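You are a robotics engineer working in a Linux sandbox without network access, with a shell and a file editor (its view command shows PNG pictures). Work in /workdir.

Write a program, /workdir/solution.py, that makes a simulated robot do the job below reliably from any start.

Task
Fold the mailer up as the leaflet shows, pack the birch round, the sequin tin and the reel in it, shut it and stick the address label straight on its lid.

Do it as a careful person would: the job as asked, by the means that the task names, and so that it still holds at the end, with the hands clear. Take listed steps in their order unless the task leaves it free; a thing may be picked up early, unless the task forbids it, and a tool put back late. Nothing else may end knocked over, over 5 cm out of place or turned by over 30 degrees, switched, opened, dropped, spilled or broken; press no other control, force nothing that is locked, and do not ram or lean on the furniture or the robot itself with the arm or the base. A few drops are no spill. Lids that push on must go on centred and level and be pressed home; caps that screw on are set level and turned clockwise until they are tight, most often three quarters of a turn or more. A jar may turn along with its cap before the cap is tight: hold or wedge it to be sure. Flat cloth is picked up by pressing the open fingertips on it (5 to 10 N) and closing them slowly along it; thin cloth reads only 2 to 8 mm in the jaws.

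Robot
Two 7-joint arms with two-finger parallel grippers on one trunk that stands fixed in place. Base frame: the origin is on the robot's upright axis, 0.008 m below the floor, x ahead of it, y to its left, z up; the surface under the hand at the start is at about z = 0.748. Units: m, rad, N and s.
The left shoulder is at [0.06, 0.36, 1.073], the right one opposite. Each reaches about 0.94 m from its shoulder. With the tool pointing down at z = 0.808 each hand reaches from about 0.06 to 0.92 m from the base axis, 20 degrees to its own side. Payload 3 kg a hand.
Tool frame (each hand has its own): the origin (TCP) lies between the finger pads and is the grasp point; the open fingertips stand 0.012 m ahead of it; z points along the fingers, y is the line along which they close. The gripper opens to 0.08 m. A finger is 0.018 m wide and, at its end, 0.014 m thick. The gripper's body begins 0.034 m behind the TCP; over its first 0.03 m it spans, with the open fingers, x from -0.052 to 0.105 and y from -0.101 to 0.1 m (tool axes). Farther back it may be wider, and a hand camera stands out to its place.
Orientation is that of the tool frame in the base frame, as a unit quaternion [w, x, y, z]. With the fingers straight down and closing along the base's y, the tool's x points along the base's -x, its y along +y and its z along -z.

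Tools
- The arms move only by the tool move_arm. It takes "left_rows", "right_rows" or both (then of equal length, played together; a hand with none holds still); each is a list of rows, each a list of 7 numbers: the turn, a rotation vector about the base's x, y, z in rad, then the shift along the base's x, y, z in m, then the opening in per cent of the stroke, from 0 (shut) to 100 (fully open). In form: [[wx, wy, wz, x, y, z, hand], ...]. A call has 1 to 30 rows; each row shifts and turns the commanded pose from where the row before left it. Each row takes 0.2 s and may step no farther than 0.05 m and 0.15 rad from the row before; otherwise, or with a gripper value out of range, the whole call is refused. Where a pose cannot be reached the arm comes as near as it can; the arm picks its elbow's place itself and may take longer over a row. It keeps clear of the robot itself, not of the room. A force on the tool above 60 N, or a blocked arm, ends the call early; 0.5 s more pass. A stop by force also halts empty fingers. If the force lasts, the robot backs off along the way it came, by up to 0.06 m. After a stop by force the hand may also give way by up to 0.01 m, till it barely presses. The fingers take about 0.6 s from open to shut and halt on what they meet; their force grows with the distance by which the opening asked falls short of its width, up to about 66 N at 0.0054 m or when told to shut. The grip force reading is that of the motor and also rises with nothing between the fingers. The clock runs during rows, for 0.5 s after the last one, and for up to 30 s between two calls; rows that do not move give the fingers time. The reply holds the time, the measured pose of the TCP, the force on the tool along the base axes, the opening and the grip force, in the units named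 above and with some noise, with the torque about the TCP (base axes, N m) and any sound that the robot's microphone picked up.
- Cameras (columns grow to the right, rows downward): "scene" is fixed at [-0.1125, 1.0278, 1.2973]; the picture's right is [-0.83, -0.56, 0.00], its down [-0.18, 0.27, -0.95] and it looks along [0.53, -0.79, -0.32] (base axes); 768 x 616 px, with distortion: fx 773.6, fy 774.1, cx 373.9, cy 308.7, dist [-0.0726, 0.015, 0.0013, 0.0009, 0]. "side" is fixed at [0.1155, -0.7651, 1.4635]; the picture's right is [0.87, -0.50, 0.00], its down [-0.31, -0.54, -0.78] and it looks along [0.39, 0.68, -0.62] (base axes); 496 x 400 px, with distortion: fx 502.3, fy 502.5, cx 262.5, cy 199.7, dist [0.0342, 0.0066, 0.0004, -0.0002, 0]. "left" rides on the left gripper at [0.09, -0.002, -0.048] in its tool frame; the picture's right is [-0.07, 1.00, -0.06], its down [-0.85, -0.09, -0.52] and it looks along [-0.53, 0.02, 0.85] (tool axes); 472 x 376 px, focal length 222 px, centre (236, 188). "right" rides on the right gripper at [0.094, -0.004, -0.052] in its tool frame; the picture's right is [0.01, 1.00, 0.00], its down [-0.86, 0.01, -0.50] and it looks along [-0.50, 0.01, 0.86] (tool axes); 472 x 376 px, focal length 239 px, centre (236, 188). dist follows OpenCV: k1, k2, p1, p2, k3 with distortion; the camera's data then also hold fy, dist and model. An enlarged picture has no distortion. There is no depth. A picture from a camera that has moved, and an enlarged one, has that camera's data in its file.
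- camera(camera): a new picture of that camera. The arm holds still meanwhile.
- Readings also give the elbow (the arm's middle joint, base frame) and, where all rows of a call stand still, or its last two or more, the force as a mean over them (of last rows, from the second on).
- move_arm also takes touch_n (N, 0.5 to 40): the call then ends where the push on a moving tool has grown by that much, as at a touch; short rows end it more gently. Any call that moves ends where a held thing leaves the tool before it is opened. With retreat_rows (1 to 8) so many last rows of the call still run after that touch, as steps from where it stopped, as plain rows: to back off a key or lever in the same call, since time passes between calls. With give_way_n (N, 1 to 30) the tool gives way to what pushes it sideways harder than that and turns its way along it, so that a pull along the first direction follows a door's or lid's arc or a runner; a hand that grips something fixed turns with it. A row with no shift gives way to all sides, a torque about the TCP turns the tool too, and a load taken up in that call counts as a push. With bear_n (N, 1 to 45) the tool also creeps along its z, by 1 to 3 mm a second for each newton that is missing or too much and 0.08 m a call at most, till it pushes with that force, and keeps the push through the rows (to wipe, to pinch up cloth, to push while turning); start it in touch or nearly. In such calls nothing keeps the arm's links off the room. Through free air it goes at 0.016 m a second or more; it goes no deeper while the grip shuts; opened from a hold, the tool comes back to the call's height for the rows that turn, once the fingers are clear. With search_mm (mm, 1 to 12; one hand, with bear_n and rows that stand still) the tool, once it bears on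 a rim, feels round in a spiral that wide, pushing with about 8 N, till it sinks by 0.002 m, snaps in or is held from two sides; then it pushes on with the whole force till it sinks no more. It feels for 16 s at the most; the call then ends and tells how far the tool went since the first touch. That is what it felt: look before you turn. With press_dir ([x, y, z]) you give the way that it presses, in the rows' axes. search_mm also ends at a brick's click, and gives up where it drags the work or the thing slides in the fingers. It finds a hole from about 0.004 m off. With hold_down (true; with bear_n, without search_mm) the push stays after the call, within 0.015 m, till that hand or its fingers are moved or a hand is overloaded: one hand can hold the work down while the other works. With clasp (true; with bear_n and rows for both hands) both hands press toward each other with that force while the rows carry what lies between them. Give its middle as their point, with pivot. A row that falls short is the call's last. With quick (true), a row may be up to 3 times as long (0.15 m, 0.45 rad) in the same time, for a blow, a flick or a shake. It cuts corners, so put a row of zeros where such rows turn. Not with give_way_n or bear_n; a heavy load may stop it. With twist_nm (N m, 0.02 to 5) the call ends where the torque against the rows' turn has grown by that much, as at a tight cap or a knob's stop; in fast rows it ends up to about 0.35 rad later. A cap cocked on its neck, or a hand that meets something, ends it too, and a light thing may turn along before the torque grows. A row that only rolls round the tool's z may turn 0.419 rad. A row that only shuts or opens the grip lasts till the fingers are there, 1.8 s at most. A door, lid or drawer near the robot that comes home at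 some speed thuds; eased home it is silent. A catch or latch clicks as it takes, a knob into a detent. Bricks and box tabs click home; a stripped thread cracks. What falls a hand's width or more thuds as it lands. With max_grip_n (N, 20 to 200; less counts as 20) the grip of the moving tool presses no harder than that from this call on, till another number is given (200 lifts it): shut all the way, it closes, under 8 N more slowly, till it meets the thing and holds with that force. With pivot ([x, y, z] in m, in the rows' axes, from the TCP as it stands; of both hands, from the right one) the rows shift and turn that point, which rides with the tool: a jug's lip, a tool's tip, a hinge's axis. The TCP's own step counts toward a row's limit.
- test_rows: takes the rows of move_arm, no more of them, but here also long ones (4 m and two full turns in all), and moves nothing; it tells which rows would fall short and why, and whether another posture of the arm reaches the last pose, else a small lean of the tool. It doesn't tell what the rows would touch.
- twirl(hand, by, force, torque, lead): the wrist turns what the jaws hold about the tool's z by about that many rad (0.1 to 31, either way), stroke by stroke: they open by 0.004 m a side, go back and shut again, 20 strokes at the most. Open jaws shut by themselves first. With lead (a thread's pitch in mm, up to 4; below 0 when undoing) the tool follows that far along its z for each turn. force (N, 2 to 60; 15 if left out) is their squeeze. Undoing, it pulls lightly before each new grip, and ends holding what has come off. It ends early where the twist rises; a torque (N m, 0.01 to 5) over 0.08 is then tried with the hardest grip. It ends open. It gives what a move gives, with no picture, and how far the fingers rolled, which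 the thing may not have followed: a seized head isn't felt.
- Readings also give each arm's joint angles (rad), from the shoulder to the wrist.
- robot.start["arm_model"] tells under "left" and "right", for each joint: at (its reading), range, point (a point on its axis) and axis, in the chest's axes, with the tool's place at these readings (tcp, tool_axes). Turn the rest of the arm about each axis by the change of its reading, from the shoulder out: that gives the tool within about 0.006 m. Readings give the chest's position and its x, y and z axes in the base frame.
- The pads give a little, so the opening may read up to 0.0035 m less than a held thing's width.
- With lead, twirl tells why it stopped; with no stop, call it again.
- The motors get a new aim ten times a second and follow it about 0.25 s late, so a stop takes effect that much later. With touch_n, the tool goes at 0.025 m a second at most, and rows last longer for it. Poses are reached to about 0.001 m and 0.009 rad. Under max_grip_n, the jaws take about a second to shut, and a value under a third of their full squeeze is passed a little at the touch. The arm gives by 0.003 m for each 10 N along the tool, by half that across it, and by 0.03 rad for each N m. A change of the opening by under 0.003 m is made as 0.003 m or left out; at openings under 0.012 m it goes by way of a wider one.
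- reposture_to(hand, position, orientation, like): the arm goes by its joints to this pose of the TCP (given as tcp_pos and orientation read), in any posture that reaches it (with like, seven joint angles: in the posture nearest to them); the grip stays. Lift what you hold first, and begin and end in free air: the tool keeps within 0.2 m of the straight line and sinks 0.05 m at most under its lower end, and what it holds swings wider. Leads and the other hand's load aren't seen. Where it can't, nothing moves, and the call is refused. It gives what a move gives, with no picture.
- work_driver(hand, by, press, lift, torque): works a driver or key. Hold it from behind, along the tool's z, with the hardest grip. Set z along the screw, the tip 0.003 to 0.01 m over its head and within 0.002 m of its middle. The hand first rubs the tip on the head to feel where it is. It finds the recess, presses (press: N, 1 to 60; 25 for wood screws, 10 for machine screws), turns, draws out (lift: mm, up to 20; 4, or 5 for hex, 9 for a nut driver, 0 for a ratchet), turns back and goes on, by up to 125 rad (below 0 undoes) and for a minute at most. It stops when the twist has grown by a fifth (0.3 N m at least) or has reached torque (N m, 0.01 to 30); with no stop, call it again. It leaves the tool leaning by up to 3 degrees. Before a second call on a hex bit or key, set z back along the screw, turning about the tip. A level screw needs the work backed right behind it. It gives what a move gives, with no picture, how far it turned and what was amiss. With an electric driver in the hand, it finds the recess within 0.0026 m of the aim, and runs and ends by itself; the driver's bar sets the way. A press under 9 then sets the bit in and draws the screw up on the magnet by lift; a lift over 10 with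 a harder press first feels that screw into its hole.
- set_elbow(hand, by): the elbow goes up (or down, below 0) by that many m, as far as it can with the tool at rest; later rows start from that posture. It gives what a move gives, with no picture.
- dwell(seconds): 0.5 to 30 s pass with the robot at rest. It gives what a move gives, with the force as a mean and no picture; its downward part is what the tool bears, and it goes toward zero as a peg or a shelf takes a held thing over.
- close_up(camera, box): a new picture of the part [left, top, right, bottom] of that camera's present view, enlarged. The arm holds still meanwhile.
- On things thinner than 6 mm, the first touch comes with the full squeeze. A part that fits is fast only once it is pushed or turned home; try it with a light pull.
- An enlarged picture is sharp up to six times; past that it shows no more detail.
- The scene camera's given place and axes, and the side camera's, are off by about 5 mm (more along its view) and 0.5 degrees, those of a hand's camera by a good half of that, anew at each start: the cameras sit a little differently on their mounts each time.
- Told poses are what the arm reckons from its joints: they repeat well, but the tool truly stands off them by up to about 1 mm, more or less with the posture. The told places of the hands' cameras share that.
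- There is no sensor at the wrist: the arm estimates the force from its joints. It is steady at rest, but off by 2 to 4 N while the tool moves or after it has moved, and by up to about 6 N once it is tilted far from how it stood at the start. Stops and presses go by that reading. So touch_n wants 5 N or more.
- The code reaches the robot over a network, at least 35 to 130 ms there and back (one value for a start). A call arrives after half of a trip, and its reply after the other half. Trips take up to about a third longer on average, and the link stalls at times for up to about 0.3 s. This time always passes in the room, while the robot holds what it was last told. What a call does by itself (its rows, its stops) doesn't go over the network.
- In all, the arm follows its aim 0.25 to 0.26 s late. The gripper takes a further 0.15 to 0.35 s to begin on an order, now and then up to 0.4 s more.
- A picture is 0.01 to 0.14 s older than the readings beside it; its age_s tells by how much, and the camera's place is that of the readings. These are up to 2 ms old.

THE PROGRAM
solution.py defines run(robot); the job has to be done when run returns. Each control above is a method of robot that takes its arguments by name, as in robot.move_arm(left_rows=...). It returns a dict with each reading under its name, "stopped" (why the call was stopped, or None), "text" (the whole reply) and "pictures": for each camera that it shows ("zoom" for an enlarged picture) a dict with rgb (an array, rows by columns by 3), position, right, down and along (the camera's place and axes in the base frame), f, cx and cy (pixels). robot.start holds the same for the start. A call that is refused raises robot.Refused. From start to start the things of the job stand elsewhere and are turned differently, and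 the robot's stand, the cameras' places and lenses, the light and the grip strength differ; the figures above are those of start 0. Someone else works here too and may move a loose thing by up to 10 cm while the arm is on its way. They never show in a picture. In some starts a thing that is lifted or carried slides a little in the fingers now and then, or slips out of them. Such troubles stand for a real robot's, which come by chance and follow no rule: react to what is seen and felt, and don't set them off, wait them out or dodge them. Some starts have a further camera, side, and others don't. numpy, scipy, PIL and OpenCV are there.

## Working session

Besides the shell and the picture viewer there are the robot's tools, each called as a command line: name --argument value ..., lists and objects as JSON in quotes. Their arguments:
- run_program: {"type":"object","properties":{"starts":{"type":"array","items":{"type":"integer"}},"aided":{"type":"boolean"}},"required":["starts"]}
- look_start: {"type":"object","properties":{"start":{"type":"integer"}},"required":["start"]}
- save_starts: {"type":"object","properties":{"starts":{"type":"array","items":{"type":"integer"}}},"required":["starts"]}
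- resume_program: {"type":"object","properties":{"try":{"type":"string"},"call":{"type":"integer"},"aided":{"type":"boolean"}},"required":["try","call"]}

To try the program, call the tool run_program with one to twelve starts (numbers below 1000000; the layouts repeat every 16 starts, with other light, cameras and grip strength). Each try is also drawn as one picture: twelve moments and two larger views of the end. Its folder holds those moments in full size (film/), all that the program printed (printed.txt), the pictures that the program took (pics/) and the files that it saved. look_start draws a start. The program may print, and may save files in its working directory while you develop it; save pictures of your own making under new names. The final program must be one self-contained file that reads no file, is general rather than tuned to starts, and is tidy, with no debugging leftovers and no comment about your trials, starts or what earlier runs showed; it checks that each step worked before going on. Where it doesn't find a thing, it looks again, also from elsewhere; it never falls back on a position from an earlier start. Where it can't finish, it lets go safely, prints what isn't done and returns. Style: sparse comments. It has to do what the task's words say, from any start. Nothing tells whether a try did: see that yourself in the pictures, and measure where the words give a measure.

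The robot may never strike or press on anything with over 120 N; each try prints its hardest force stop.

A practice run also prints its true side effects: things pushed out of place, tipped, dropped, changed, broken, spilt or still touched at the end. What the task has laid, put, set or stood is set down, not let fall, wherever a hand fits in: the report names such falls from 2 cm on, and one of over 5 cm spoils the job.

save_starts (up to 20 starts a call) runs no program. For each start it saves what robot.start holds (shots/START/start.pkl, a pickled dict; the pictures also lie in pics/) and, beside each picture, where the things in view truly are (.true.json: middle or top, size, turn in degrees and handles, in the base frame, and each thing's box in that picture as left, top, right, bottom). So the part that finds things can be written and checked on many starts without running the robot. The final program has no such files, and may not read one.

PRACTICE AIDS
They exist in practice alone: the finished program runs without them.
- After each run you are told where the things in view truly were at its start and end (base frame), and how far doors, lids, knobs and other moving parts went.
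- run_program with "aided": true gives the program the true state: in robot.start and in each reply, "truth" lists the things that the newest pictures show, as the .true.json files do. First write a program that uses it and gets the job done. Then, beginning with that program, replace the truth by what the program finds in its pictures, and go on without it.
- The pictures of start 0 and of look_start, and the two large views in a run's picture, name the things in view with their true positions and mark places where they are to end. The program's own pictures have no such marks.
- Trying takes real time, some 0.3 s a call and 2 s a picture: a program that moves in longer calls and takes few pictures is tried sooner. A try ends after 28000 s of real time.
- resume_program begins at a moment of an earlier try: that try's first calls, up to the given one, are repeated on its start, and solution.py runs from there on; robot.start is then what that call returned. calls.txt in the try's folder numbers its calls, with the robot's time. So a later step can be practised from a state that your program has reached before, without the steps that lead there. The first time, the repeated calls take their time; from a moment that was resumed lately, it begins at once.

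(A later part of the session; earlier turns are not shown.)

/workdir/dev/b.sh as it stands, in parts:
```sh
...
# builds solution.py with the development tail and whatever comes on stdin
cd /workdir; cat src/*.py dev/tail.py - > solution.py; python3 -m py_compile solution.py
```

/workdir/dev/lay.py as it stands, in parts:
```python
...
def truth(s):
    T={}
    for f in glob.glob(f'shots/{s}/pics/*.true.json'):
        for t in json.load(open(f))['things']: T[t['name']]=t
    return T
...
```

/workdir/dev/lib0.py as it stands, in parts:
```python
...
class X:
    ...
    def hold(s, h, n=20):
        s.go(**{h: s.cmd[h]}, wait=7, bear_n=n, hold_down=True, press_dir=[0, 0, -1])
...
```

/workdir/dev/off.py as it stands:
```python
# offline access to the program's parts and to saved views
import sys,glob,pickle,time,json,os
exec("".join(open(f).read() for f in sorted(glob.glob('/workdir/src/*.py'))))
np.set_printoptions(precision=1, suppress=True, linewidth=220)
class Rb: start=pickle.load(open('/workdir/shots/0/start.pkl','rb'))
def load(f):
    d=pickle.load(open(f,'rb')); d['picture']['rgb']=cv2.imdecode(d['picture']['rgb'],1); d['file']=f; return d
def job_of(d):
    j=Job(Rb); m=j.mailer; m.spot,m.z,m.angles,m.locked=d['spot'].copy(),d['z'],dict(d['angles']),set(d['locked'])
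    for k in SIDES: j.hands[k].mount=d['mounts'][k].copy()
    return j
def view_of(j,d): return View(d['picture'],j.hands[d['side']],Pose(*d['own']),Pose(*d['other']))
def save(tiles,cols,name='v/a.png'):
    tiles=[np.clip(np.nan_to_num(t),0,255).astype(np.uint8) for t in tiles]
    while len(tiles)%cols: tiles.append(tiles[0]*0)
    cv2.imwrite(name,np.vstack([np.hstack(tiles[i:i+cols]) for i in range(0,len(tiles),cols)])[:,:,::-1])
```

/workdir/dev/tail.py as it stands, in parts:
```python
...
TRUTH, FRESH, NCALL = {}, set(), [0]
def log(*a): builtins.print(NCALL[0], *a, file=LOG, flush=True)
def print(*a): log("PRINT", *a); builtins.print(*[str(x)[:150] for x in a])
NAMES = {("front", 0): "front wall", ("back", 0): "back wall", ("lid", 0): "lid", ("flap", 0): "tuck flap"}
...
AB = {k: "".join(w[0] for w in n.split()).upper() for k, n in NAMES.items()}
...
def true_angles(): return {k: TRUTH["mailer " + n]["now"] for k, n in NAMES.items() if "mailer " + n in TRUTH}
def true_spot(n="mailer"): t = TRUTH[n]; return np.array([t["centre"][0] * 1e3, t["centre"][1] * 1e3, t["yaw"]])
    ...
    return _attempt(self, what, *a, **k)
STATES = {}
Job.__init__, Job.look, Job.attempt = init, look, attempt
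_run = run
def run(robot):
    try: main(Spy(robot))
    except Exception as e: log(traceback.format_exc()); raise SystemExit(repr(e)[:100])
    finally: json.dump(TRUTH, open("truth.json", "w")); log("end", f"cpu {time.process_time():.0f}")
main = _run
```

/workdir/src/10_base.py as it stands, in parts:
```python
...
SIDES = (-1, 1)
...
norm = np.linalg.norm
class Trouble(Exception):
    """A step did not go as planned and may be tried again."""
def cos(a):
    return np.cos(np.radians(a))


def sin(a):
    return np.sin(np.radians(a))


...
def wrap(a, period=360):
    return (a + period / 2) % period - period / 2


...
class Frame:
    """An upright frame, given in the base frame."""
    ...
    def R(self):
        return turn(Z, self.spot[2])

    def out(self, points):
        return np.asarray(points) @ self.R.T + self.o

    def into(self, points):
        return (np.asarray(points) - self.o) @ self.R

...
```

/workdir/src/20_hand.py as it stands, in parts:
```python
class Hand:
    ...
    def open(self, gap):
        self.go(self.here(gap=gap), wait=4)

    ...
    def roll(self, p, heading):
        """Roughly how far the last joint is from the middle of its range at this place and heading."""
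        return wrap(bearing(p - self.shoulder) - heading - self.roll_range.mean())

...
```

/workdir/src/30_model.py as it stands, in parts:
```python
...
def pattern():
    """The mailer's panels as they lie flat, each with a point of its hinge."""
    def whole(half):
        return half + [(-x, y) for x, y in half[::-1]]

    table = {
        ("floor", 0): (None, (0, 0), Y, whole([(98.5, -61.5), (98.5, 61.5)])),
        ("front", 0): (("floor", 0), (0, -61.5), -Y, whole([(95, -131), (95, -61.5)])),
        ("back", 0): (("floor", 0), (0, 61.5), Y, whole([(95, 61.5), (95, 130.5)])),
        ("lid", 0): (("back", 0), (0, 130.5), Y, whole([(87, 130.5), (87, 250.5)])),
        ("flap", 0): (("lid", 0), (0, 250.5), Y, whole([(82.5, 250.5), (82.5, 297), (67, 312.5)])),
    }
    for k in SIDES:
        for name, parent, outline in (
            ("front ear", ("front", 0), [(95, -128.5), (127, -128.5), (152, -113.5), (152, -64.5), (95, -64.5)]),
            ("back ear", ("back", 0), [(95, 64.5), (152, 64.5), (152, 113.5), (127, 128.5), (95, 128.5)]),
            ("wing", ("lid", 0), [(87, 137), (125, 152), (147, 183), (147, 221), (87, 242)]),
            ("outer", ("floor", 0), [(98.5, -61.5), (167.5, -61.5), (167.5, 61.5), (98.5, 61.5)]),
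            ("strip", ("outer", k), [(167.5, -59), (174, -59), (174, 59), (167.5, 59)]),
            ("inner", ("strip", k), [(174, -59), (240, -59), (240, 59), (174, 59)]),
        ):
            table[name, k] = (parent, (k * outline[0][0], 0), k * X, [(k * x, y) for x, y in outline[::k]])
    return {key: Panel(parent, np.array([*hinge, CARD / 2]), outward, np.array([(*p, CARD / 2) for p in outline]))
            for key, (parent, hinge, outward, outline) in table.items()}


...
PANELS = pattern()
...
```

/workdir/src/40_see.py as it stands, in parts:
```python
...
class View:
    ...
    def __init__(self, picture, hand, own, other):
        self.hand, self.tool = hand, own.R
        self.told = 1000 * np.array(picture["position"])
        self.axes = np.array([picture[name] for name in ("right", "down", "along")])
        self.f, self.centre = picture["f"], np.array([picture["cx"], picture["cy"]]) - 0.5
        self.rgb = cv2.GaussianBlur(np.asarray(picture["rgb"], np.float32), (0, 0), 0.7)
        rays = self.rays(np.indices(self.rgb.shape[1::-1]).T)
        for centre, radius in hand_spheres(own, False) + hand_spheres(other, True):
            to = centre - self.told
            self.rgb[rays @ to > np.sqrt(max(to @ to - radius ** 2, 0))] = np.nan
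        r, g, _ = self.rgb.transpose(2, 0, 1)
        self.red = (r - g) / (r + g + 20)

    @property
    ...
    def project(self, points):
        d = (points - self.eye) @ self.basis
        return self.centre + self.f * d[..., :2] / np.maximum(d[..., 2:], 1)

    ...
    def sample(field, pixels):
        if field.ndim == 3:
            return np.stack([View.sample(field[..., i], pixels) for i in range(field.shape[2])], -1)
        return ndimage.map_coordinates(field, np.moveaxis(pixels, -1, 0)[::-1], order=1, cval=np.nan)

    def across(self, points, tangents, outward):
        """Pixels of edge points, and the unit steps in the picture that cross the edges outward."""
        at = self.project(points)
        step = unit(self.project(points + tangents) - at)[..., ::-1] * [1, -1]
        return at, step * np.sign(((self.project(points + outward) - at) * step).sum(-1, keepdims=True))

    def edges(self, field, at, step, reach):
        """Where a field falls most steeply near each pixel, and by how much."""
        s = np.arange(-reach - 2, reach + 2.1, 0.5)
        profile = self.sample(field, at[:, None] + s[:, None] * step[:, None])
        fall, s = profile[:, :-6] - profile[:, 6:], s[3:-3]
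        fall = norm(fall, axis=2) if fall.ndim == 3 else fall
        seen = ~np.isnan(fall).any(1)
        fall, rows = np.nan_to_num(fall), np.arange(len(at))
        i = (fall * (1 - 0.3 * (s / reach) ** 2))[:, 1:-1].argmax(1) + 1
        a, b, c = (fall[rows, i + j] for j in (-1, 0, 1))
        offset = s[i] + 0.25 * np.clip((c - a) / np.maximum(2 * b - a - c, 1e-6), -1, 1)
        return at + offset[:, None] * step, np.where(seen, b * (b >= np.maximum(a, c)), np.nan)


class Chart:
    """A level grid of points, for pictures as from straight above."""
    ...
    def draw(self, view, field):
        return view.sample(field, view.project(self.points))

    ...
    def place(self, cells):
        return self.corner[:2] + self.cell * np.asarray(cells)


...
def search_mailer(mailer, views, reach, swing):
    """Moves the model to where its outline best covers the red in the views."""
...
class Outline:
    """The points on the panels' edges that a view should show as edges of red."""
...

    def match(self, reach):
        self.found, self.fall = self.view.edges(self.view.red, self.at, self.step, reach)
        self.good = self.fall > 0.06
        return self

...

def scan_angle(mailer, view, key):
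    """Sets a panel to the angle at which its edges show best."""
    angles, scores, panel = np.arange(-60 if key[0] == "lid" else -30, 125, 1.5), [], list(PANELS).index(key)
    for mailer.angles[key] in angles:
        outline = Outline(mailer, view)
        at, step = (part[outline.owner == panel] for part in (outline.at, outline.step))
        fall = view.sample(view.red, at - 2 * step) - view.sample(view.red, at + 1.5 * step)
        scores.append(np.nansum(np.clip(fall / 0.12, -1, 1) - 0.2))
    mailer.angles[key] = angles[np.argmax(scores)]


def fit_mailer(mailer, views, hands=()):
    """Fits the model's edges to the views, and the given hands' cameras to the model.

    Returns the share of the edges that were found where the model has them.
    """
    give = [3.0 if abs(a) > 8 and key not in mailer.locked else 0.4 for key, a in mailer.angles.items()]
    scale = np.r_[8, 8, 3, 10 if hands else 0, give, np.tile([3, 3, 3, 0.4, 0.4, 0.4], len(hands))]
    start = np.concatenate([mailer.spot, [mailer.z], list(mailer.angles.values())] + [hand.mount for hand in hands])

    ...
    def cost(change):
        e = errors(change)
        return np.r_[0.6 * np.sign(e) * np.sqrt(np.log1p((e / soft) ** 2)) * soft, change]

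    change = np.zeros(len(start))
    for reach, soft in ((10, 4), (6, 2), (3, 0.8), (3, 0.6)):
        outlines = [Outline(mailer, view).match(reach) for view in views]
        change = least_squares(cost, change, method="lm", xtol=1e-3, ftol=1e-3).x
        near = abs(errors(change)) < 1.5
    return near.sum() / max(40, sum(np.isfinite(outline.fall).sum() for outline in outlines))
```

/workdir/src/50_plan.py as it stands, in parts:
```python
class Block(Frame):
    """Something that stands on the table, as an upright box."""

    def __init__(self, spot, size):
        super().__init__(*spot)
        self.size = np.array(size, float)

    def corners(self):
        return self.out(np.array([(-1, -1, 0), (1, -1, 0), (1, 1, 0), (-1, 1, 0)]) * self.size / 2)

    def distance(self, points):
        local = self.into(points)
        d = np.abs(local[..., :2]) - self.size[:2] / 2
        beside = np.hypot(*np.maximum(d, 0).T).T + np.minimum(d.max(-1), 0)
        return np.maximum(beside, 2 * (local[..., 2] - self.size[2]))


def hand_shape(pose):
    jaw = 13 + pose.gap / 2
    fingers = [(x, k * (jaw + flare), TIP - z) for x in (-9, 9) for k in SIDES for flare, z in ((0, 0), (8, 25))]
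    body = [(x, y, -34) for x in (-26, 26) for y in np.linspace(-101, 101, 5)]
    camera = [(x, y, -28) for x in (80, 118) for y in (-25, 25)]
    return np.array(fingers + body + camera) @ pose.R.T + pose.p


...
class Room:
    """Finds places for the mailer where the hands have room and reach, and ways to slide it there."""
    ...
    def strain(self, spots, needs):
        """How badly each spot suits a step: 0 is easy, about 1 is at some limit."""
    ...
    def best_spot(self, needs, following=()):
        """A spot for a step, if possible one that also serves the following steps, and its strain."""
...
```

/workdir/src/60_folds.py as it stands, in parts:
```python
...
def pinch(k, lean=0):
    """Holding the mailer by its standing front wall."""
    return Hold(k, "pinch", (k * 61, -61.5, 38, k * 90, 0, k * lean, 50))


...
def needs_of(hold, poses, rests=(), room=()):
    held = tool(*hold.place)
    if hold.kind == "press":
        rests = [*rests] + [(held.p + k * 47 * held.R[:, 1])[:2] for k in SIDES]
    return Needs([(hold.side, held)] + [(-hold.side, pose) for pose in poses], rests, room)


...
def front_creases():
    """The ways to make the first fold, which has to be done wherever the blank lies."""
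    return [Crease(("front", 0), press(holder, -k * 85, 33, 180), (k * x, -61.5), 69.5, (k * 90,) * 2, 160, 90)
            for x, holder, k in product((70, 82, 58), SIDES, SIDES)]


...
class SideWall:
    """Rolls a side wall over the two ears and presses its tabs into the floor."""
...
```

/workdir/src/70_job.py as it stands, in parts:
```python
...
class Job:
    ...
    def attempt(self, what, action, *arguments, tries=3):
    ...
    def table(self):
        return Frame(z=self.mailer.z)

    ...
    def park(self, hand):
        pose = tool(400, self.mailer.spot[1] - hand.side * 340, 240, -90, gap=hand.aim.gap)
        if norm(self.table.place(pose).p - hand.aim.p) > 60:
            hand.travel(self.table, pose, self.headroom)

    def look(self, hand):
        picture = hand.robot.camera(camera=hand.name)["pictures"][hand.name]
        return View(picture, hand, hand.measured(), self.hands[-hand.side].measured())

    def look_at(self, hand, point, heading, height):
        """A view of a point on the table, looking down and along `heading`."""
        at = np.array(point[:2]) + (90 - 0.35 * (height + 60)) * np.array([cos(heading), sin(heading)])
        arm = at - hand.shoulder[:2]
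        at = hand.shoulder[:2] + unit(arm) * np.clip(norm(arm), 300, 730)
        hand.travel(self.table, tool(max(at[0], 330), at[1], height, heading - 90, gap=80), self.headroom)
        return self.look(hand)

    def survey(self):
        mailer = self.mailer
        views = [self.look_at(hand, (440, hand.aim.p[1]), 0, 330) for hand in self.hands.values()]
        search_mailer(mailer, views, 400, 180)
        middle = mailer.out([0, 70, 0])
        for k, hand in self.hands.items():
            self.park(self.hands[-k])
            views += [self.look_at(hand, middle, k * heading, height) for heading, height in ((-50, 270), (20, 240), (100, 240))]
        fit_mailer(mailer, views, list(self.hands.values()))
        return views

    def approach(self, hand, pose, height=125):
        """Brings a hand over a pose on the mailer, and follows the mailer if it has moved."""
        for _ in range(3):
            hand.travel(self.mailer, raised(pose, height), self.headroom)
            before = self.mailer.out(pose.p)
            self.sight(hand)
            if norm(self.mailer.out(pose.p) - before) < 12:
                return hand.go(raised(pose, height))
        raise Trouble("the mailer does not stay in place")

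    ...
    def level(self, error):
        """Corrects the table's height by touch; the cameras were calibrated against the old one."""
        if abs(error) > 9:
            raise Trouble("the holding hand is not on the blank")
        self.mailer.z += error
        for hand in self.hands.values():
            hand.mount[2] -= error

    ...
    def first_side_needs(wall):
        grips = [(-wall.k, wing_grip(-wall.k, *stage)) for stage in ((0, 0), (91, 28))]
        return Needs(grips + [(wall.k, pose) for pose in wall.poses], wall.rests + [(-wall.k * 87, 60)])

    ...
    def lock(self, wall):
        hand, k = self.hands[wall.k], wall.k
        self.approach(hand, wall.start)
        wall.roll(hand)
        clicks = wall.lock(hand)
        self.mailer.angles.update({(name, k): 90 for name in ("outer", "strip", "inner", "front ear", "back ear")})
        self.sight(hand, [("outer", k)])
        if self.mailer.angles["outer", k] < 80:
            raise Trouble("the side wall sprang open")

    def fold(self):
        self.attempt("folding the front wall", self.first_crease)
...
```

View /workdir/v/a.png

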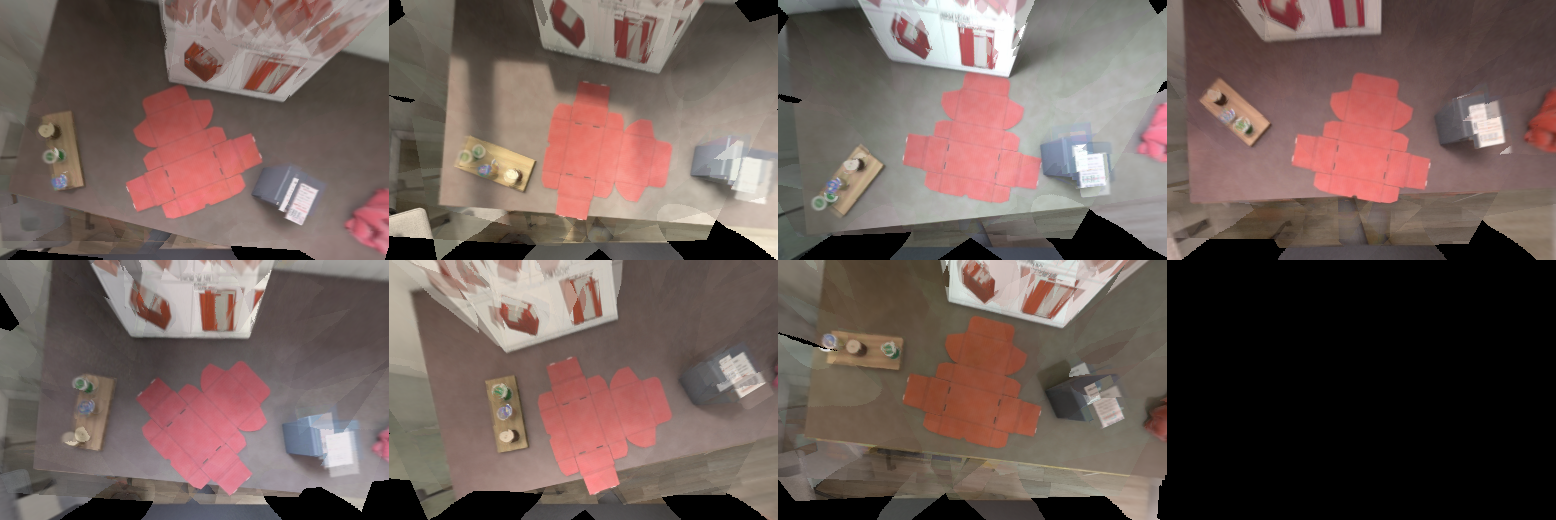

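```bash
cd /workdir; python3 - <<'EOF'
p='src/30_model.py'; s=open(p).read()
s=s.replace("whole([(82.5, 250.5), (82.5, 297), (67, 312.5)])","whole([(82, 250.5), (82, 294), (76, 306), (64, 312.5)])")
s=s.replace("whole([(95, -131), (95, -61.5)])","whole([(95, -130.5), (95, -61.5)])")
s=s.replace("[(95, -128.5), (127, -128.5), (152, -113.5), (152, -64.5), (95, -64.5)]","[(95, -128), (128, -126.5), (152, -113), (152, -66), (95, -64.5)]")
s=s.replace("[(95, 64.5), (152, 64.5), (152, 113.5), (127, 128.5), (95, 128.5)]","[(95, 64.5), (152, 66), (152, 113), (128, 126.5), (95, 128)]")
s=s.replace("[(87, 137), (125, 152), (147, 183), (147, 221), (87, 242)]","[(87, 131.5), (108, 139), (126, 154), (146.5, 183), (146.5, 222), (87, 243)]")
s=s.replace("[(98.5, -61.5), (167.5, -61.5), (167.5, 61.5), (98.5, 61.5)]","[(98.5, -63), (167.5, -63), (167.5, 63), (98.5, 63)]")
s=s.replace("[(167.5, -59), (174, -59), (174, 59), (167.5, 59)]","[(167.5, -58.5), (174, -58.5), (174, 58.5), (167.5, 58.5)]")
s=s.replace("[(174, -59), (240, -59), (240, 59), (174, 59)]","[(174, -58.5), (240.5, -56), (240.5, 56), (174, 58.5)]")
open(p,'w').write(s)
p='src/40_see.py'; s=open(p).read()
s=s.replace('''        offset = s[i] + 0.25 * np.clip((c - a) / np.maximum(2 * b - a - c, 1e-6), -1, 1)
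        return at + offset[:, None] * step, np.where(seen, b * (b >= np.maximum(a, c)), np.nan)
''','''        return self.sharpen(at + s[i, None] * step, step), np.where(seen, b * (b >= np.maximum(a, c)), np.nan)

    def sharpen(self, at, step):
        """Moves edge pixels to where the colour is half way between those on either side."""
        colours = self.sample(self.rgb, at[:, None] + np.linspace(-2.5, 2.5, 11)[:, None] * step[:, None])
        colours = colours - colours[:, -1:]
        inside = (colours * colours[:, :1]).sum(2) / ((colours[:, :1] ** 2).sum(2) + 1)
        return at + np.nan_to_num(0.5 * (np.clip(inside, 0, 1) - 0.5).sum(1, keepdims=True)) * step
''')
s=s.replace('''        r, g, _ = self.rgb.transpose(2, 0, 1)
        self.red = (r - g) / (r + g + 20)
''','''        self.tone = np.log(self.rgb + 10)
        r, g, b = self.tone.transpose(2, 0, 1)
        self.red = np.tanh((r - g) / 2)
        self.white = self.tone.min(2)
        self.wood = 2.5 * np.minimum(r, g) - 1.5 * b
''')
open(p,'w').write(s)
p='src/50_plan.py'; s=open(p).read()
s=s[s.index('def hand_shape'):]
open(p,'w').write(s)
EOF
cat > src/45_things.py <<'EOF'
class Block(Frame):
    """Something that stands on the table, as an upright box."""

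    def __init__(self, spot, size):
        super().__init__(*spot)
        self.size = np.array(size, float)

    def corners(self):
        return self.out(np.array([(-1, -1, 0), (1, -1, 0), (1, 1, 0), (-1, 1, 0)]) * self.size / 2)

    def distance(self, points):
        local = self.into(points)
        d = np.abs(local[..., :2]) - self.size[:2] / 2
        beside = np.hypot(*np.maximum(d, 0).T).T + np.minimum(d.max(-1), 0)
        return np.maximum(beside, 2 * (local[..., 2] - self.size[2]))


Plate = namedtuple("Plate", "field size slack sides")
BOARD = Plate("wood", (110, 252, 9), (12, 26, 0.5), (X, -X, Y, -Y))
LABEL = Plate("white", (76, 114, 75), (4, 4, 4), (X, -X, Y, -Y))
LEAFLET_FOOT = Plate("white", (420, 50, 5), (30, 6, 1), (X, -X, -Y))


def fit_shape(views, field, shape, start, give, reach):
    """Fits a level outline to the views; returns its parameters and the share of it that was found."""
    def errors(change):
        points = shape(start + change * give)[0]
        return np.concatenate([((view.project(points) - found) * step).sum(1)[fall > 0.08]
                               for view, step, found, fall in matches])

    def cost(change):
        e = errors(change)
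        return np.r_[0.6 * np.sign(e) * np.sqrt(np.log1p((e / soft) ** 2)) * soft, change]

    change = np.zeros(len(start))
    for reach, soft in ((reach, reach / 3), (4, 1.2), (3, 0.6)):
        points, outward = shape(start + change * give)
        matches = []
        for view in views:
            at, step = view.across(points, np.cross(Z, outward), outward)
            matches.append((view, step, *view.edges(getattr(view, field), at, step, reach)))
        change = least_squares(cost, change, method="lm").x
    seen = sum(np.isfinite(match[3]).sum() for match in matches)
    return start + change * give, (abs(errors(change)) < 1.5).sum() / max(seen, 0.8 * len(points))


def find_plate(views, plate, middle, half):
    """The rectangle that stands out most on all its sides, or None. `middle` is on the table."""
    chart = Chart(middle + plate.size[2] * Z, half, 4)
    layers = np.ma.masked_invalid([chart.draw(view, getattr(view, plate.field)) for view in views])
    picture = np.ma.median(layers, 0).filled(np.nan).astype(np.float32)
    size, slack, centre = np.array(plate.size), np.array(plate.slack), (len(picture) - 1) / 2
    found = []
    for yaw in range(-180, 0, 3):
        warp = cv2.getRotationMatrix2D((centre, centre), yaw, 1)
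        turned = cv2.warpAffine(picture, warp, picture.shape, borderValue=np.nan)
        contrasts = []
        for side in plate.sides:
            strip = tuple(np.where(side, 2, size / 5).astype(int)[:2])
            seen = cv2.blur(np.isfinite(turned).astype(np.float32), strip)
            mean = cv2.blur(np.nan_to_num(turned), strip) / np.where(seen > 0.6, seen, np.nan)
            inner, outer = (np.roll(mean, np.round(-side * (size + k * (slack + 10)) / 8).astype(int)[:2], (1, 0))
                            for k in SIDES)
            contrasts.append(np.nan_to_num(inner - outer))
        _, best, _, cell = cv2.minMaxLoc(np.min(contrasts, 0) + 0.3 * np.mean(contrasts, 0))
        found.append((best, *chart.place(cv2.invertAffineTransform(warp) @ [*cell, 1]), yaw))

    def shape(v):
        frame, along = Frame(*v[:3], middle[2] + v[5]), np.linspace(-0.85, 0.85, 16)[:, None]
        points = np.vstack([(side + along * np.cross(Z, side)) * v[3:] / 2 for side in plate.sides])
        return frame.out(points), np.repeat(plate.sides, len(along), 0) @ frame.R.T

    contrast, *spot = max(found)
    fitted, share = fit_shape(views, plate.field, shape, np.r_[spot, size], np.r_[10, 10, 5, slack], 8)
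    DEBUG.append((round(contrast, 2), round(float(share), 2)))
    return Block(fitted[:3], fitted[3:]) if contrast > 0.15 and share > 0.4 else None


DEBUG = []
Disc = namedtuple("Disc", "top radius tone score")


def find_discs(views, middle, half):
    """Round tops at about the height of `middle`, the clearest first."""
    chart, radii, angles = Chart(middle, half, 1.5), np.arange(19.5, 31, 1.5), np.arange(0, 360, 10)
    ring = np.c_[cos(angles), sin(angles), 0 * angles]
    votes, voters = np.zeros((2, len(radii), *chart.points.shape[:2]))
    for view in views:
        gy, gx = np.gradient(cv2.GaussianBlur(chart.draw(view, view.tone), (0, 0), 0.7), axis=(0, 1))
        for c, s, _ in ring:
            edge = np.clip((norm(c * gx + s * gy, axis=2) - 1.5 * norm(c * gy - s * gx, axis=2)) / 0.08, -0.5, 1)
            for i, radius in enumerate(radii):
                moved = np.roll(edge, (-round(radius * s / 1.5), -round(radius * c / 1.5)), (0, 1))
                votes[i] += np.nan_to_num(moved)
                voters[i] += np.isfinite(moved)
    votes /= np.maximum(voters, len(ring))
    score, discs = votes.max(0), []
    while score.max() > 0.4 and len(discs) < 6:
        cell = np.unravel_index(score.argmax(), score.shape)
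        start = np.r_[chart.points[cell], radii[votes[:, cell[0], cell[1]].argmax()]]
        fitted, _ = fit_shape(views, "tone", lambda v: (v[:3] + v[3] * ring, ring), start, np.array([5, 5, 5, 2]), 4)
        face = np.vstack([fitted[:3] + share * fitted[3] * ring for share in (0.2, 0.4, 0.55)])
        tones = np.ma.masked_invalid(np.vstack([view.sample(view.tone, view.project(face)) for view in views]))
        discs.append(Disc(fitted[:3], fitted[3], np.ma.median(tones, 0).filled(0), score[cell]))
        score[norm(chart.points - start[:3], axis=2) < 36] = 0
    return discs


EOF
cat > dev/t1.py <<'EOF'
exec(open('dev/off.py').read())
for r in sorted(glob.glob('runs/05[45]*')):
    D=[load(f) for f in sorted(glob.glob(r+'/v*.pkl'))]; j=job_of(D[3]); m=j.mailer; TR=json.load(open(r+'/truth.json'))
    V=[view_of(j,d) for d in D]; q=fit_mailer(m,V[:8],list(j.hands.values()))
    ts=lambda n: np.r_[np.array(TR[n]['centre'][:2])*1e3,TR[n]['yaw']]; z=TR['mailer']['foot_top_z'][0]*1e3
    print(r,wrap(m.spot-ts('mailer')),round(m.z-z,1),round(q,2)); j.level(z-m.z)
    for n,pl in (('goods board',BOARD),('address label',LABEL),('leaflet',LEAFLET_FOOT)):
        t=time.time(); b=find_plate(V[:8],pl,np.array([600,m.spot[1],m.z]),700)
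        print('   ',n,DEBUG[-1],b and (wrap(b.spot-ts(n),180) if n in TR and n!='leaflet' else b.spot),b and b.size,n in TR and TR[n]['size'])
    b=find_plate(V[-2:],LABEL,np.r_[ts('address label')[:2],z],200); print('    near',DEBUG[-1],b.spot-ts('address label'),b.size)
    o=''
    for d in find_discs(V[-4:-2],np.r_[ts('goods board')[:2],z+25],250):
        n=min(('reel','sequin tin','birch round'),key=lambda n:norm(ts(n)[:2]-d.top[:2])); o+=f" | {n[0]} {d.top-[*ts(n)[:2],TR[n]['foot_top_z'][1]*1e3]} {d.radius-TR[n]['size'][0]*500:.1f} s{d.score:.2f} {d.tone}"
    print(o)
EOF
python3 dev/t1.py
```

```text
runs/054_start7 [ 0.   1.2 -0.4] -0.0 0.81
    goods board (0.67, 0.79) [ 0.1  0.7 -0.2] [102.4 266.8   8.9] [0.102, 0.267, 0.009]
    address label (0.98, 0.91) [1.  0.5 0.2] [ 77.3 115.2  73.7] [0.076, 0.114, 0.0]
    leaflet (1.3, 0.66) [ 807.7 -396.4 -100.3] [422.1  49.9   5.1] False
    near (0.71, 0.89) [0.6 0.3 0.2] [ 76.3 114.   75.4]
 | s [-2.7  2.   0.2] -1.6 s1.00 [4.7 4.9 5.1] | r [ 0.4  0.5 -1.3] 0.8 s1.00 [5.1 5.2 5. ] | b [-1.2  1.3 -0.4] -2.3 s1.00 [5.1 4.9 4.7] | s [-78.6 179.   -0. ] 2.9 s0.47 [4.3 4.1 3.9] | s [-58.7 232.5  -1.3] -0.1 s0.45 [4.6 4.5 4.5]
runs/055_start0 [ 0.2 -0.3 -0. ] 3.5 0.86
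    goods board (0.54, 0.83) [ 0.4 -0.4  0.4] [117.  255.6   8.9] [0.117, 0.255, 0.01]
    address label (0.56, 0.9) [ 0.6  0.7 -0.5] [ 78.3 115.4  74.8] [0.076, 0.114, 0.0]
    leaflet (1.13, 0.56) [ 916.2  -92.4 -102.3] [425.5  50.1   5.2] False
    near (0.36, 0.93) [-0.4  0.4 -0.2] [ 77.  114.5  75.4]
 | s [-0.2 -1.8 -2.9] -1.1 s1.00 [4.7 4.8 4.9] | r [-0.4  0.1  0.3] 0.4 s1.00 [4.3 4.8 4.3] | b [ 0.2  0.8 -0.4] -2.0 s0.99 [5.5 5.5 5.2] | r [-174.8  158.4    0.6] 5.0 s0.44 [5.3 5.3 5.1]
runs/055_start12 [-0.1  0.1  0.2] 2.4 0.83
    goods board (0.59, 0.83) [ 0.2  0.1 -0.1] [113.7 232.8   8.8] [0.114, 0.233, 0.009]
    address label (0.89, 0.93) [ 0.8 -0.   0.3] [ 77.6 115.2  75. ] [0.076, 0.114, 0.0]
    leaflet (1.1, 0.55) [890.3 163.5 -98.3] [423.5  50.3   5.6] False
    near (0.67, 0.97) [-0.4  0.1  0.2] [ 76.5 114.4  76.1]
 | b [-0.4  1.6 -1. ] -2.0 s1.00 [5.3 5.2 5.2] | s [-1.5  0.  -3.7] -1.4 s1.00 [4.6 4.8 5.1] | r [-0.3  1.4 -2.7] 0.6 s1.00 [3.9 4.9 4.2]
runs/055_start15 [-0.2  1.   0.4] 4.1 0.79
    goods board (1.17, 0.85) [-1.4  0.1  0.4] [109.7 239.2   8.8] [0.11, 0.24, 0.009]
    address label (1.13, 0.9) [ 1.5  0.5 -0.3] [ 78.8 116.1  74.1] [0.076, 0.114, 0.0]
    leaflet (1.19, 0.64) [1003.6  151.3  -86.5] [422.9  50.3   5.2] False
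    near (1.06, 0.95) [ 0.7  0.3 -0.1] [ 76.5 114.7  74.7]
 | r [ 0.1  1.3 -0.2] 0.4 s1.00 [4.3 5.  4.4] | b [-1.2  0.3 -0.4] -1.8 s1.00 [5.2 5.  4.8] | s [0.1 0.7 0.6] 0.4 s1.00 [5.  5.  5.2]
runs/055_start2 [0.4 0.7 0.3] 3.6 0.83
    goods board (0.78, 0.78) [ 0.4 -0.9 -0.2] [110.3 254.    8.6] [0.11, 0.254, 0.009]
    address label (0.7, 0.95) [1.6 0.1 0.3] [ 78.3 115.   73.7] [0.076, 0.114, 0.0]
    leaflet (1.53, 0.54) [858.5 -61.6 -90.7] [422.5  50.3   5.1] False
    near (0.6, 0.9) [0.6 0.  0.5] [ 76.3 114.2  75.8]
 | s [ 0.4  0.2 -1.2] -3.1 s1.00 [4.5 4.7 4.8] | r [ 0.5  0.9 -0.2] 0.7 s1.00 [4.4 4.8 4.5] | b [ 0.9  0.2 -0.4] -2.0 s1.00 [5.3 5.3 5. ]
runs/055_start5 [ 0.1 -0.4 -0.3] 2.4 0.82
    goods board (0.83, 0.87) [ 0.6 -1.  -0.5] [104.1 254.3   8.6] [0.104, 0.256, 0.009]
    address label (1.0, 0.93) [0.4 0.3 0. ] [ 78.  115.   74.2] [0.076, 0.114, 0.0]
    leaflet (1.27, 0.7) [864.7 291.7 -73.1] [424.2  50.    5.1] False
    near (0.99, 0.94) [-0.7 -0.   0.1] [ 76.1 114.2  76.3]
 | s [-0.4  0.4  0.2] 0.4 s1.00 [4.7 4.8 4.9] | r [-0.7 -0.3  0.7] 0.2 s1.00 [4.7 4.9 4.6] | b [-0.1 -0.5  0.1] -1.7 s1.00 [5.4 5.2 5. ] | b [ -94.9 -168.3   -0.6] 5.9 s0.45 [5.3 4.6 4.6] | r [164.6 -17.6   2. ] 3.2 s0.42 [5.4 5.4 5.3]
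runs/055_start6 [ 0.7  0.5 -0.2] 0.9 0.88
    goods board (0.41, 0.51) [ 6.  48.5 -0.8] [110.3 256.3   9. ] [0.11, 0.246, 0.009]
    address label (1.14, 0.95) [ 1.   0.1 -0.5] [ 77.2 114.5  74.3] [0.076, 0.114, 0.0]
    leaflet (1.52, 0.51) [ 939.8 -247.2 -103.4] [421.2  50.3   5. ] False
    near (1.3, 0.91) [ 0.8  0.4 -0.3] [ 76.4 114.6  75.3]
 | r [ 0.7  0.3 -0. ] 0.4 s1.00 [3.9 4.5 4.1] | b [ 0.4  1.2 -0.2] -2.1 s1.00 [5.1 4.9 4.7] | s [-1.8  1.   0. ] -1.2 s1.00 [4.4 4.4 4.7]
```

```bash
cd /workdir; python3 - <<'EOF'
p='src/70_job.py'; s=open(p).read()
a=s.index("    def survey(self):"); b=s.index("    def approach(self, hand")
s=s[:a]+'''    def nearest_hand(self, point):
        return min(self.hands.values(), key=lambda hand: norm(hand.shoulder[:2] - point[:2]))

    def survey(self):
        self.attempt("finding the things", self.look_around, iter((0, 120, -120)))

    def look_around(self, shifts):
        """Finds the blank, calibrates the hands' cameras on it and maps what stands round it."""
        mailer, shift = self.mailer, next(shifts)
        views = [self.look_at(hand, (440, hand.aim.p[1] + shift), 0, 330) for hand in self.hands.values()]
        search_mailer(mailer, views, 400, 180)
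        for k, hand in self.hands.items():
            self.park(self.hands[-k])
            views += [self.look_at(hand, mailer.out([0, 70, 0]), k * heading + shift / 10, height)
                      for heading, height in ((-50, 270), (20, 240), (100, 240))]
            hand.mount = np.zeros(6)
        fit_mailer(mailer, views, list(self.hands.values()))
        if min(fit_mailer(mailer, part) for part in (views[:3], views[3:6], views[6:])) < 0.55:
            raise Trouble("the blank is not seen in one place")
        middle = np.array([600, mailer.spot[1], mailer.z])
        board, label, foot = (find_plate(views, plate, middle, 700) for plate in (BOARD, LABEL, LEAFLET_FOOT))
        if not foot:
            raise Trouble("the leaflet is not seen")
        label = self.inspect(LABEL, label.o if label else middle - 400 * Y)
        board = self.inspect(BOARD, board.o if board else middle + 400 * Y)
        self.room = Room(mailer, self.hands, {
            "board": Block(board.spot, (*board.size[:2], 26)),
            "feeder": Block((*label.out([0, 15, 0])[:2], label.spot[2]), (120, 144, 77)),
            "leaflet": Block((*foot.out([0, 75, 0])[:2], foot.spot[2]), (425, 200, 265))})

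    def inspect(self, plate, where):
        """Finds the board or the label from close by, and looks further round if it is not there."""
        hand = self.nearest_hand(where)
        self.park(self.hands[-hand.side])
        for height, dx in ((220, 0), (330, -80), (330, 100)):
            views = [self.look_at(hand, where + dx * X, hand.side * heading, height - lower)
                     for heading, lower in ((60, 0), (0, 40))]
            found = find_plate(views, plate, np.array([*where[:2], self.mailer.z]), height + 80)
            if found:
                return found
        raise Trouble("the board or the label is not seen")

    def locate(self, views, panels, reaches):
        """Updates the mailer's place and the angles of the given panels."""
        mailer = self.mailer
        spot, angles = mailer.spot, dict(mailer.angles)
        for reach in reaches:
            for _ in range(2 * bool(reach)):
                search_mailer(mailer, views, reach, 40)
            if reach:
                fit_mailer(mailer, views)
            for key in panels:
                scan_angle(mailer, views, key)
            if fit_mailer(mailer, views) > 0.42:
                return
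            mailer.spot = spot
            mailer.angles.update(angles)
        raise Trouble("the mailer does not look as expected")

    def sight(self, hand, panels=()):
        self.locate([self.look(hand)], panels, (0, 120))

    def find_mailer(self):
        views = []
        for k, hand in self.hands.items():
            self.park(self.hands[-k])
            views.append(self.look_at(hand, self.mailer.out([k * 60, 0, 0]), k * 45, 260))
        loose = [key for key in PANELS if key[0] not in ("floor", "strip") and key not in self.mailer.locked]
        self.locate(views, loose, (150, 0))

'''+s[b:]
s=s.replace('''            raise Trouble("the side wall sprang open")
''','''            raise Trouble("the side wall sprang open")
        self.mailer.locked |= {("front", 0), ("back", 0), *parts}
''').replace('''        self.mailer.angles.update({(name, k): 90 for name in ("outer", "strip", "inner", "front ear", "back ear")})
''','''        parts = [(name, k) for name in ("outer", "strip", "inner", "front ear", "back ear")]
        self.mailer.angles.update(dict.fromkeys(parts, 90))
''')
open(p,'w').write(s)
p='src/40_see.py'; s=open(p).read()
a=s.index("def scan_angle"); b=s.index("def fit_mailer")
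s=s[:a]+'''def scan_angle(mailer, views, key):
    """Sets a panel to the angle at which the model's edges show best."""
    def score(angle):
        mailer.angles[key] = angle
        return sum(Outline(mailer, view).evidence() for view in views)

    mailer.angles[key] = max(np.arange(-70 if key[0] in ("lid", "front ear") else 0, 121, 2.0), key=score)


'''+s[b:]
s=s.replace('''    def match(self, reach):''','''    def evidence(self):
        inside, outside = (self.view.sample(self.view.red, self.at + s * self.step) for s in (-2.5, 1.5))
        return np.nansum(np.clip((inside - outside) / 0.12, 0, 1) - 0.4)

    def match(self, reach):''')
s=s.replace('''        near = abs(errors(change)) < 1.5
''','''        near = abs(errors(change)) < 1.5
    mailer.angles.update({key: 0 for key, a in mailer.angles.items() if abs(a) < 4}, **{})
    mailer.angles.update(dict.fromkeys(mailer.locked, 90))
''').replace(", **{})",")")
open(p,'w').write(s)
p='src/45_things.py'; s=open(p).read()
s=s.replace('''    DEBUG.append((round(contrast, 2), round(float(share), 2)))
''','').replace("DEBUG = []\n","")
open(p,'w').write(s)
p='dev/tail.py'; s=open(p).read()
s=s.replace("STATES = {}\n",'''STATES = {}
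_fit, _best, _way = fit_mailer, Room.best_spot, Room.way
def fit_mailer(m, views, hands=()):
    q = _fit(m, views, hands); A = true_angles()
    if "mailer" in TRUTH: log(f"  fit {q:.2f} err", np.r_[(m.spot - true_spot())[:2], wrap(m.spot[2] - true_spot()[2])], " ".join(f"{AB[k]}:{m.angles[k]:.0f}/{a:.0f}" for k, a in A.items() if abs(m.angles[k] - a) > 3 and "mailer " + NAMES[k] in FRESH))
    else: log(f"  fit {q:.2f}", m.spot, " ".join(f"{AB[k]}={a:.0f}" for k, a in m.angles.items() if a and k in AB and k not in m.locked))
    return q
def best(self, *a):
    r = _best(self, *a); log("  spot", r[0], f"{r[1]:.2f}", "stay" if norm(r[0] - self.mailer.spot) < 1 else ""); return r
def way(self, *a):
    r = _way(self, *a); log("  way", len(r[0]), f"{r[1]:.2f}"); return r
Room.best_spot, Room.way = best, way
''')
open(p,'w').write(s)
EOF
cat > dev/t2.py <<'EOF'
# dry run of the planner on saved surveys
exec(open('dev/off.py').read())
def world(r):
    D=[load(f) for f in sorted(glob.glob(r+'/v*.pkl'))[:8]]; j=job_of(D[3]); m=j.mailer
    V=[view_of(j,d) for d in D]; fit_mailer(m,V,list(j.hands.values()))
    board,label,foot=(find_plate(V,pl,np.array([600,m.spot[1],m.z]),700) for pl in (BOARD,LABEL,LEAFLET_FOOT))
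    j.room=Room(m,j.hands,{"board": Block(board.spot, (*board.size[:2], 26)),"feeder": Block((*label.out([0, 15, 0])[:2], label.spot[2]), (120, 144, 77)),"leaflet": Block((*foot.out([0, 75, 0])[:2], foot.spot[2]), (425, 200, 265))})
    return j
for r in sorted(glob.glob(sys.argv[1])):
    j=world(r); m=j.mailer; R=j.room; t=time.time()
    f=min(front_creases(),key=lambda s:R.strain(m.spot,s.needs)[0]); o=f"{r} front {f.hinge[0]} holder {f.hold.side} {R.strain(m.spot,f.needs)[0]:.1f}"; m.angles['front',0]=90
    def go(name,needs,fol=()):
        global o
        g,st=R.best_spot(needs,fol); o+=f" | {name} {st:.1f}"
        if norm(g-m.spot)>1:
            o+=f" {g.astype(int)} w"+"/".join(f"{R.way(g,needs_of(pinch(k),[]))[1]:.1f}" for k in SIDES); m.spot=g
    steps=min(map(other_creases,SIDES),key=lambda s:R.best_spot(s[0].needs)[1])
    for i,s in enumerate(steps): go(s.key[0][:2]+str(s.key[1]),s.needs,[x.needs for x in steps[i+1:i+4]]); m.angles[s.key]=s.rest
    w=min(map(SideWall,SIDES),key=lambda w:R.best_spot(j.first_side_needs(w))[1]); go(f'side{w.k}',j.first_side_needs(w))
    m.angles.update({(n,w.k):90 for n in('outer','strip','inner')}); m.angles['back',0]=90; m.angles['lid',0]=-47
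    w=SideWall(-w.k); go('side2',needs_of(pinch(-w.k,12),w.poses,w.rests)); m.angles.update({(n,w.k):90 for n in('outer','strip','inner')})
    l=min(map(Lid,SIDES),key=lambda l:R.best_spot(l.needs)[1]); go(f'lid{l.k}',l.needs)
    print(o,round(time.time()-t),flush=True)
EOF
python3 dev/t2.py 'runs/05[45]*'
```

```text
runs/054_start7 front -82.0 holder 1 10.0 | fl0 0.2 [ 410 -150  -65] w2.4/2.4 | wi1 0.2 | ba1 0.2 | in1 0.2 | fr1 1.0 [ 410 -150  -90] w0.0/0.0 | wi-1 0.0 | ba-1 0.0 | in-1 0.0 | fr-1 1.0 | side-1 0.0 [ 450 -180  -90] w0.0/0.0 | side2 0.0 [460 -90 -90] w0.0/0.0 | lid1 0.0 [ 470 -130  -90] w0.0/0.0 31
runs/055_start0 front 82.0 holder 1 4.6 | fl0 0.2 [ 420 -100  -90] w4.8/0.3 | wi1 0.1 | ba1 0.1 | in1 0.0 [ 440 -110 -100] w0.1/0.1 | fr1 1.1 | wi-1 0.0 | ba-1 0.0 | in-1 0.0 [ 430 -120  -85] w0.0/0.0 | fr-1 1.0 | side-1 0.0 [ 480 -130  -90] w0.0/0.0 | side2 0.0 [480 -20 -90] w0.0/0.0 | lid1 0.0 [490 -90 -90] w0.0/0.0 33
runs/055_start12 front -70.0 holder 1 5.4 | fl0 0.0 [410 100 -85] w5.4/5.4 | wi-1 0.0 | ba-1 0.0 | in-1 0.0 | fr-1 1.0 | wi1 0.0 [430 150 -95] w0.0/0.0 | ba1 0.0 | in1 0.0 | fr1 1.0 | side-1 0.0 | side2 0.0 [ 480  160 -100] w0.0/0.0 | lid1 0.0 [510 -30 -95] w0.0/2.4 30
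runs/055_start15 front -70.0 holder 1 0.0 | fl0 0.2 [510  30 -65] w0.0/0.0 | wi-1 0.2 | ba-1 0.2 | in-1 0.2 | fr-1 1.2 | wi1 0.0 [500  40 -90] w0.0/0.0 | ba1 0.0 | in1 0.0 | fr1 1.0 | side1 0.0 [520 100 -85] w0.0/0.0 | side2 0.0 [550  50 -95] w0.0/0.0 | lid1 0.2 [ 560    0 -115] w0.0/0.0 24
runs/055_start2 front -70.0 holder 1 0.2 | fl0 0.1 [ 390  -40 -105] w0.1/0.0 | wi1 0.1 | ba1 0.1 | in1 0.1 | fr1 1.1 | wi-1 0.1 | ba-1 0.1 | in-1 0.3 | fr-1 1.1 | side-1 0.0 [460 -40 -90] w0.0/0.0 | side2 0.0 [470   0 -90] w0.0/0.0 | lid-1 0.0 33
runs/055_start5 front 82.0 holder 1 4.2 | fl0 0.9 [470 110 -50] w4.9/0.0 | wi-1 0.0 [480 100 -90] w0.1/0.1 | ba-1 0.0 | in-1 0.0 | fr-1 1.0 | wi1 0.0 [470 140 -85] w0.0/0.0 | ba1 0.0 | in1 0.0 | fr1 1.0 | side1 0.0 [530 170 -90] w0.0/0.0 | side2 0.0 [510 110 -90] w0.0/0.0 | lid-1 0.0 [540 130 -85] w0.0/0.0 26
runs/055_start6 front -70.0 holder 1 0.0 | fl0 1.5 [ 570 -140  -50] w0.3/0.3 | wi-1 0.1 [ 560 -120  -75] w0.1/0.1 | ba-1 0.1 | in-1 0.1 | fr-1 1.1 | wi1 0.4 | ba1 0.1 | in1 0.0 [ 560  -50 -100] w0.0/0.0 | fr1 1.1 | side-1 0.1 [ 580 -120 -110] w0.0/0.0 | side2 0.0 [590 -20 -90] w0.0/0.0 | lid1 0.3 [ 580 -250  -95] w0.0/0.9 19
```

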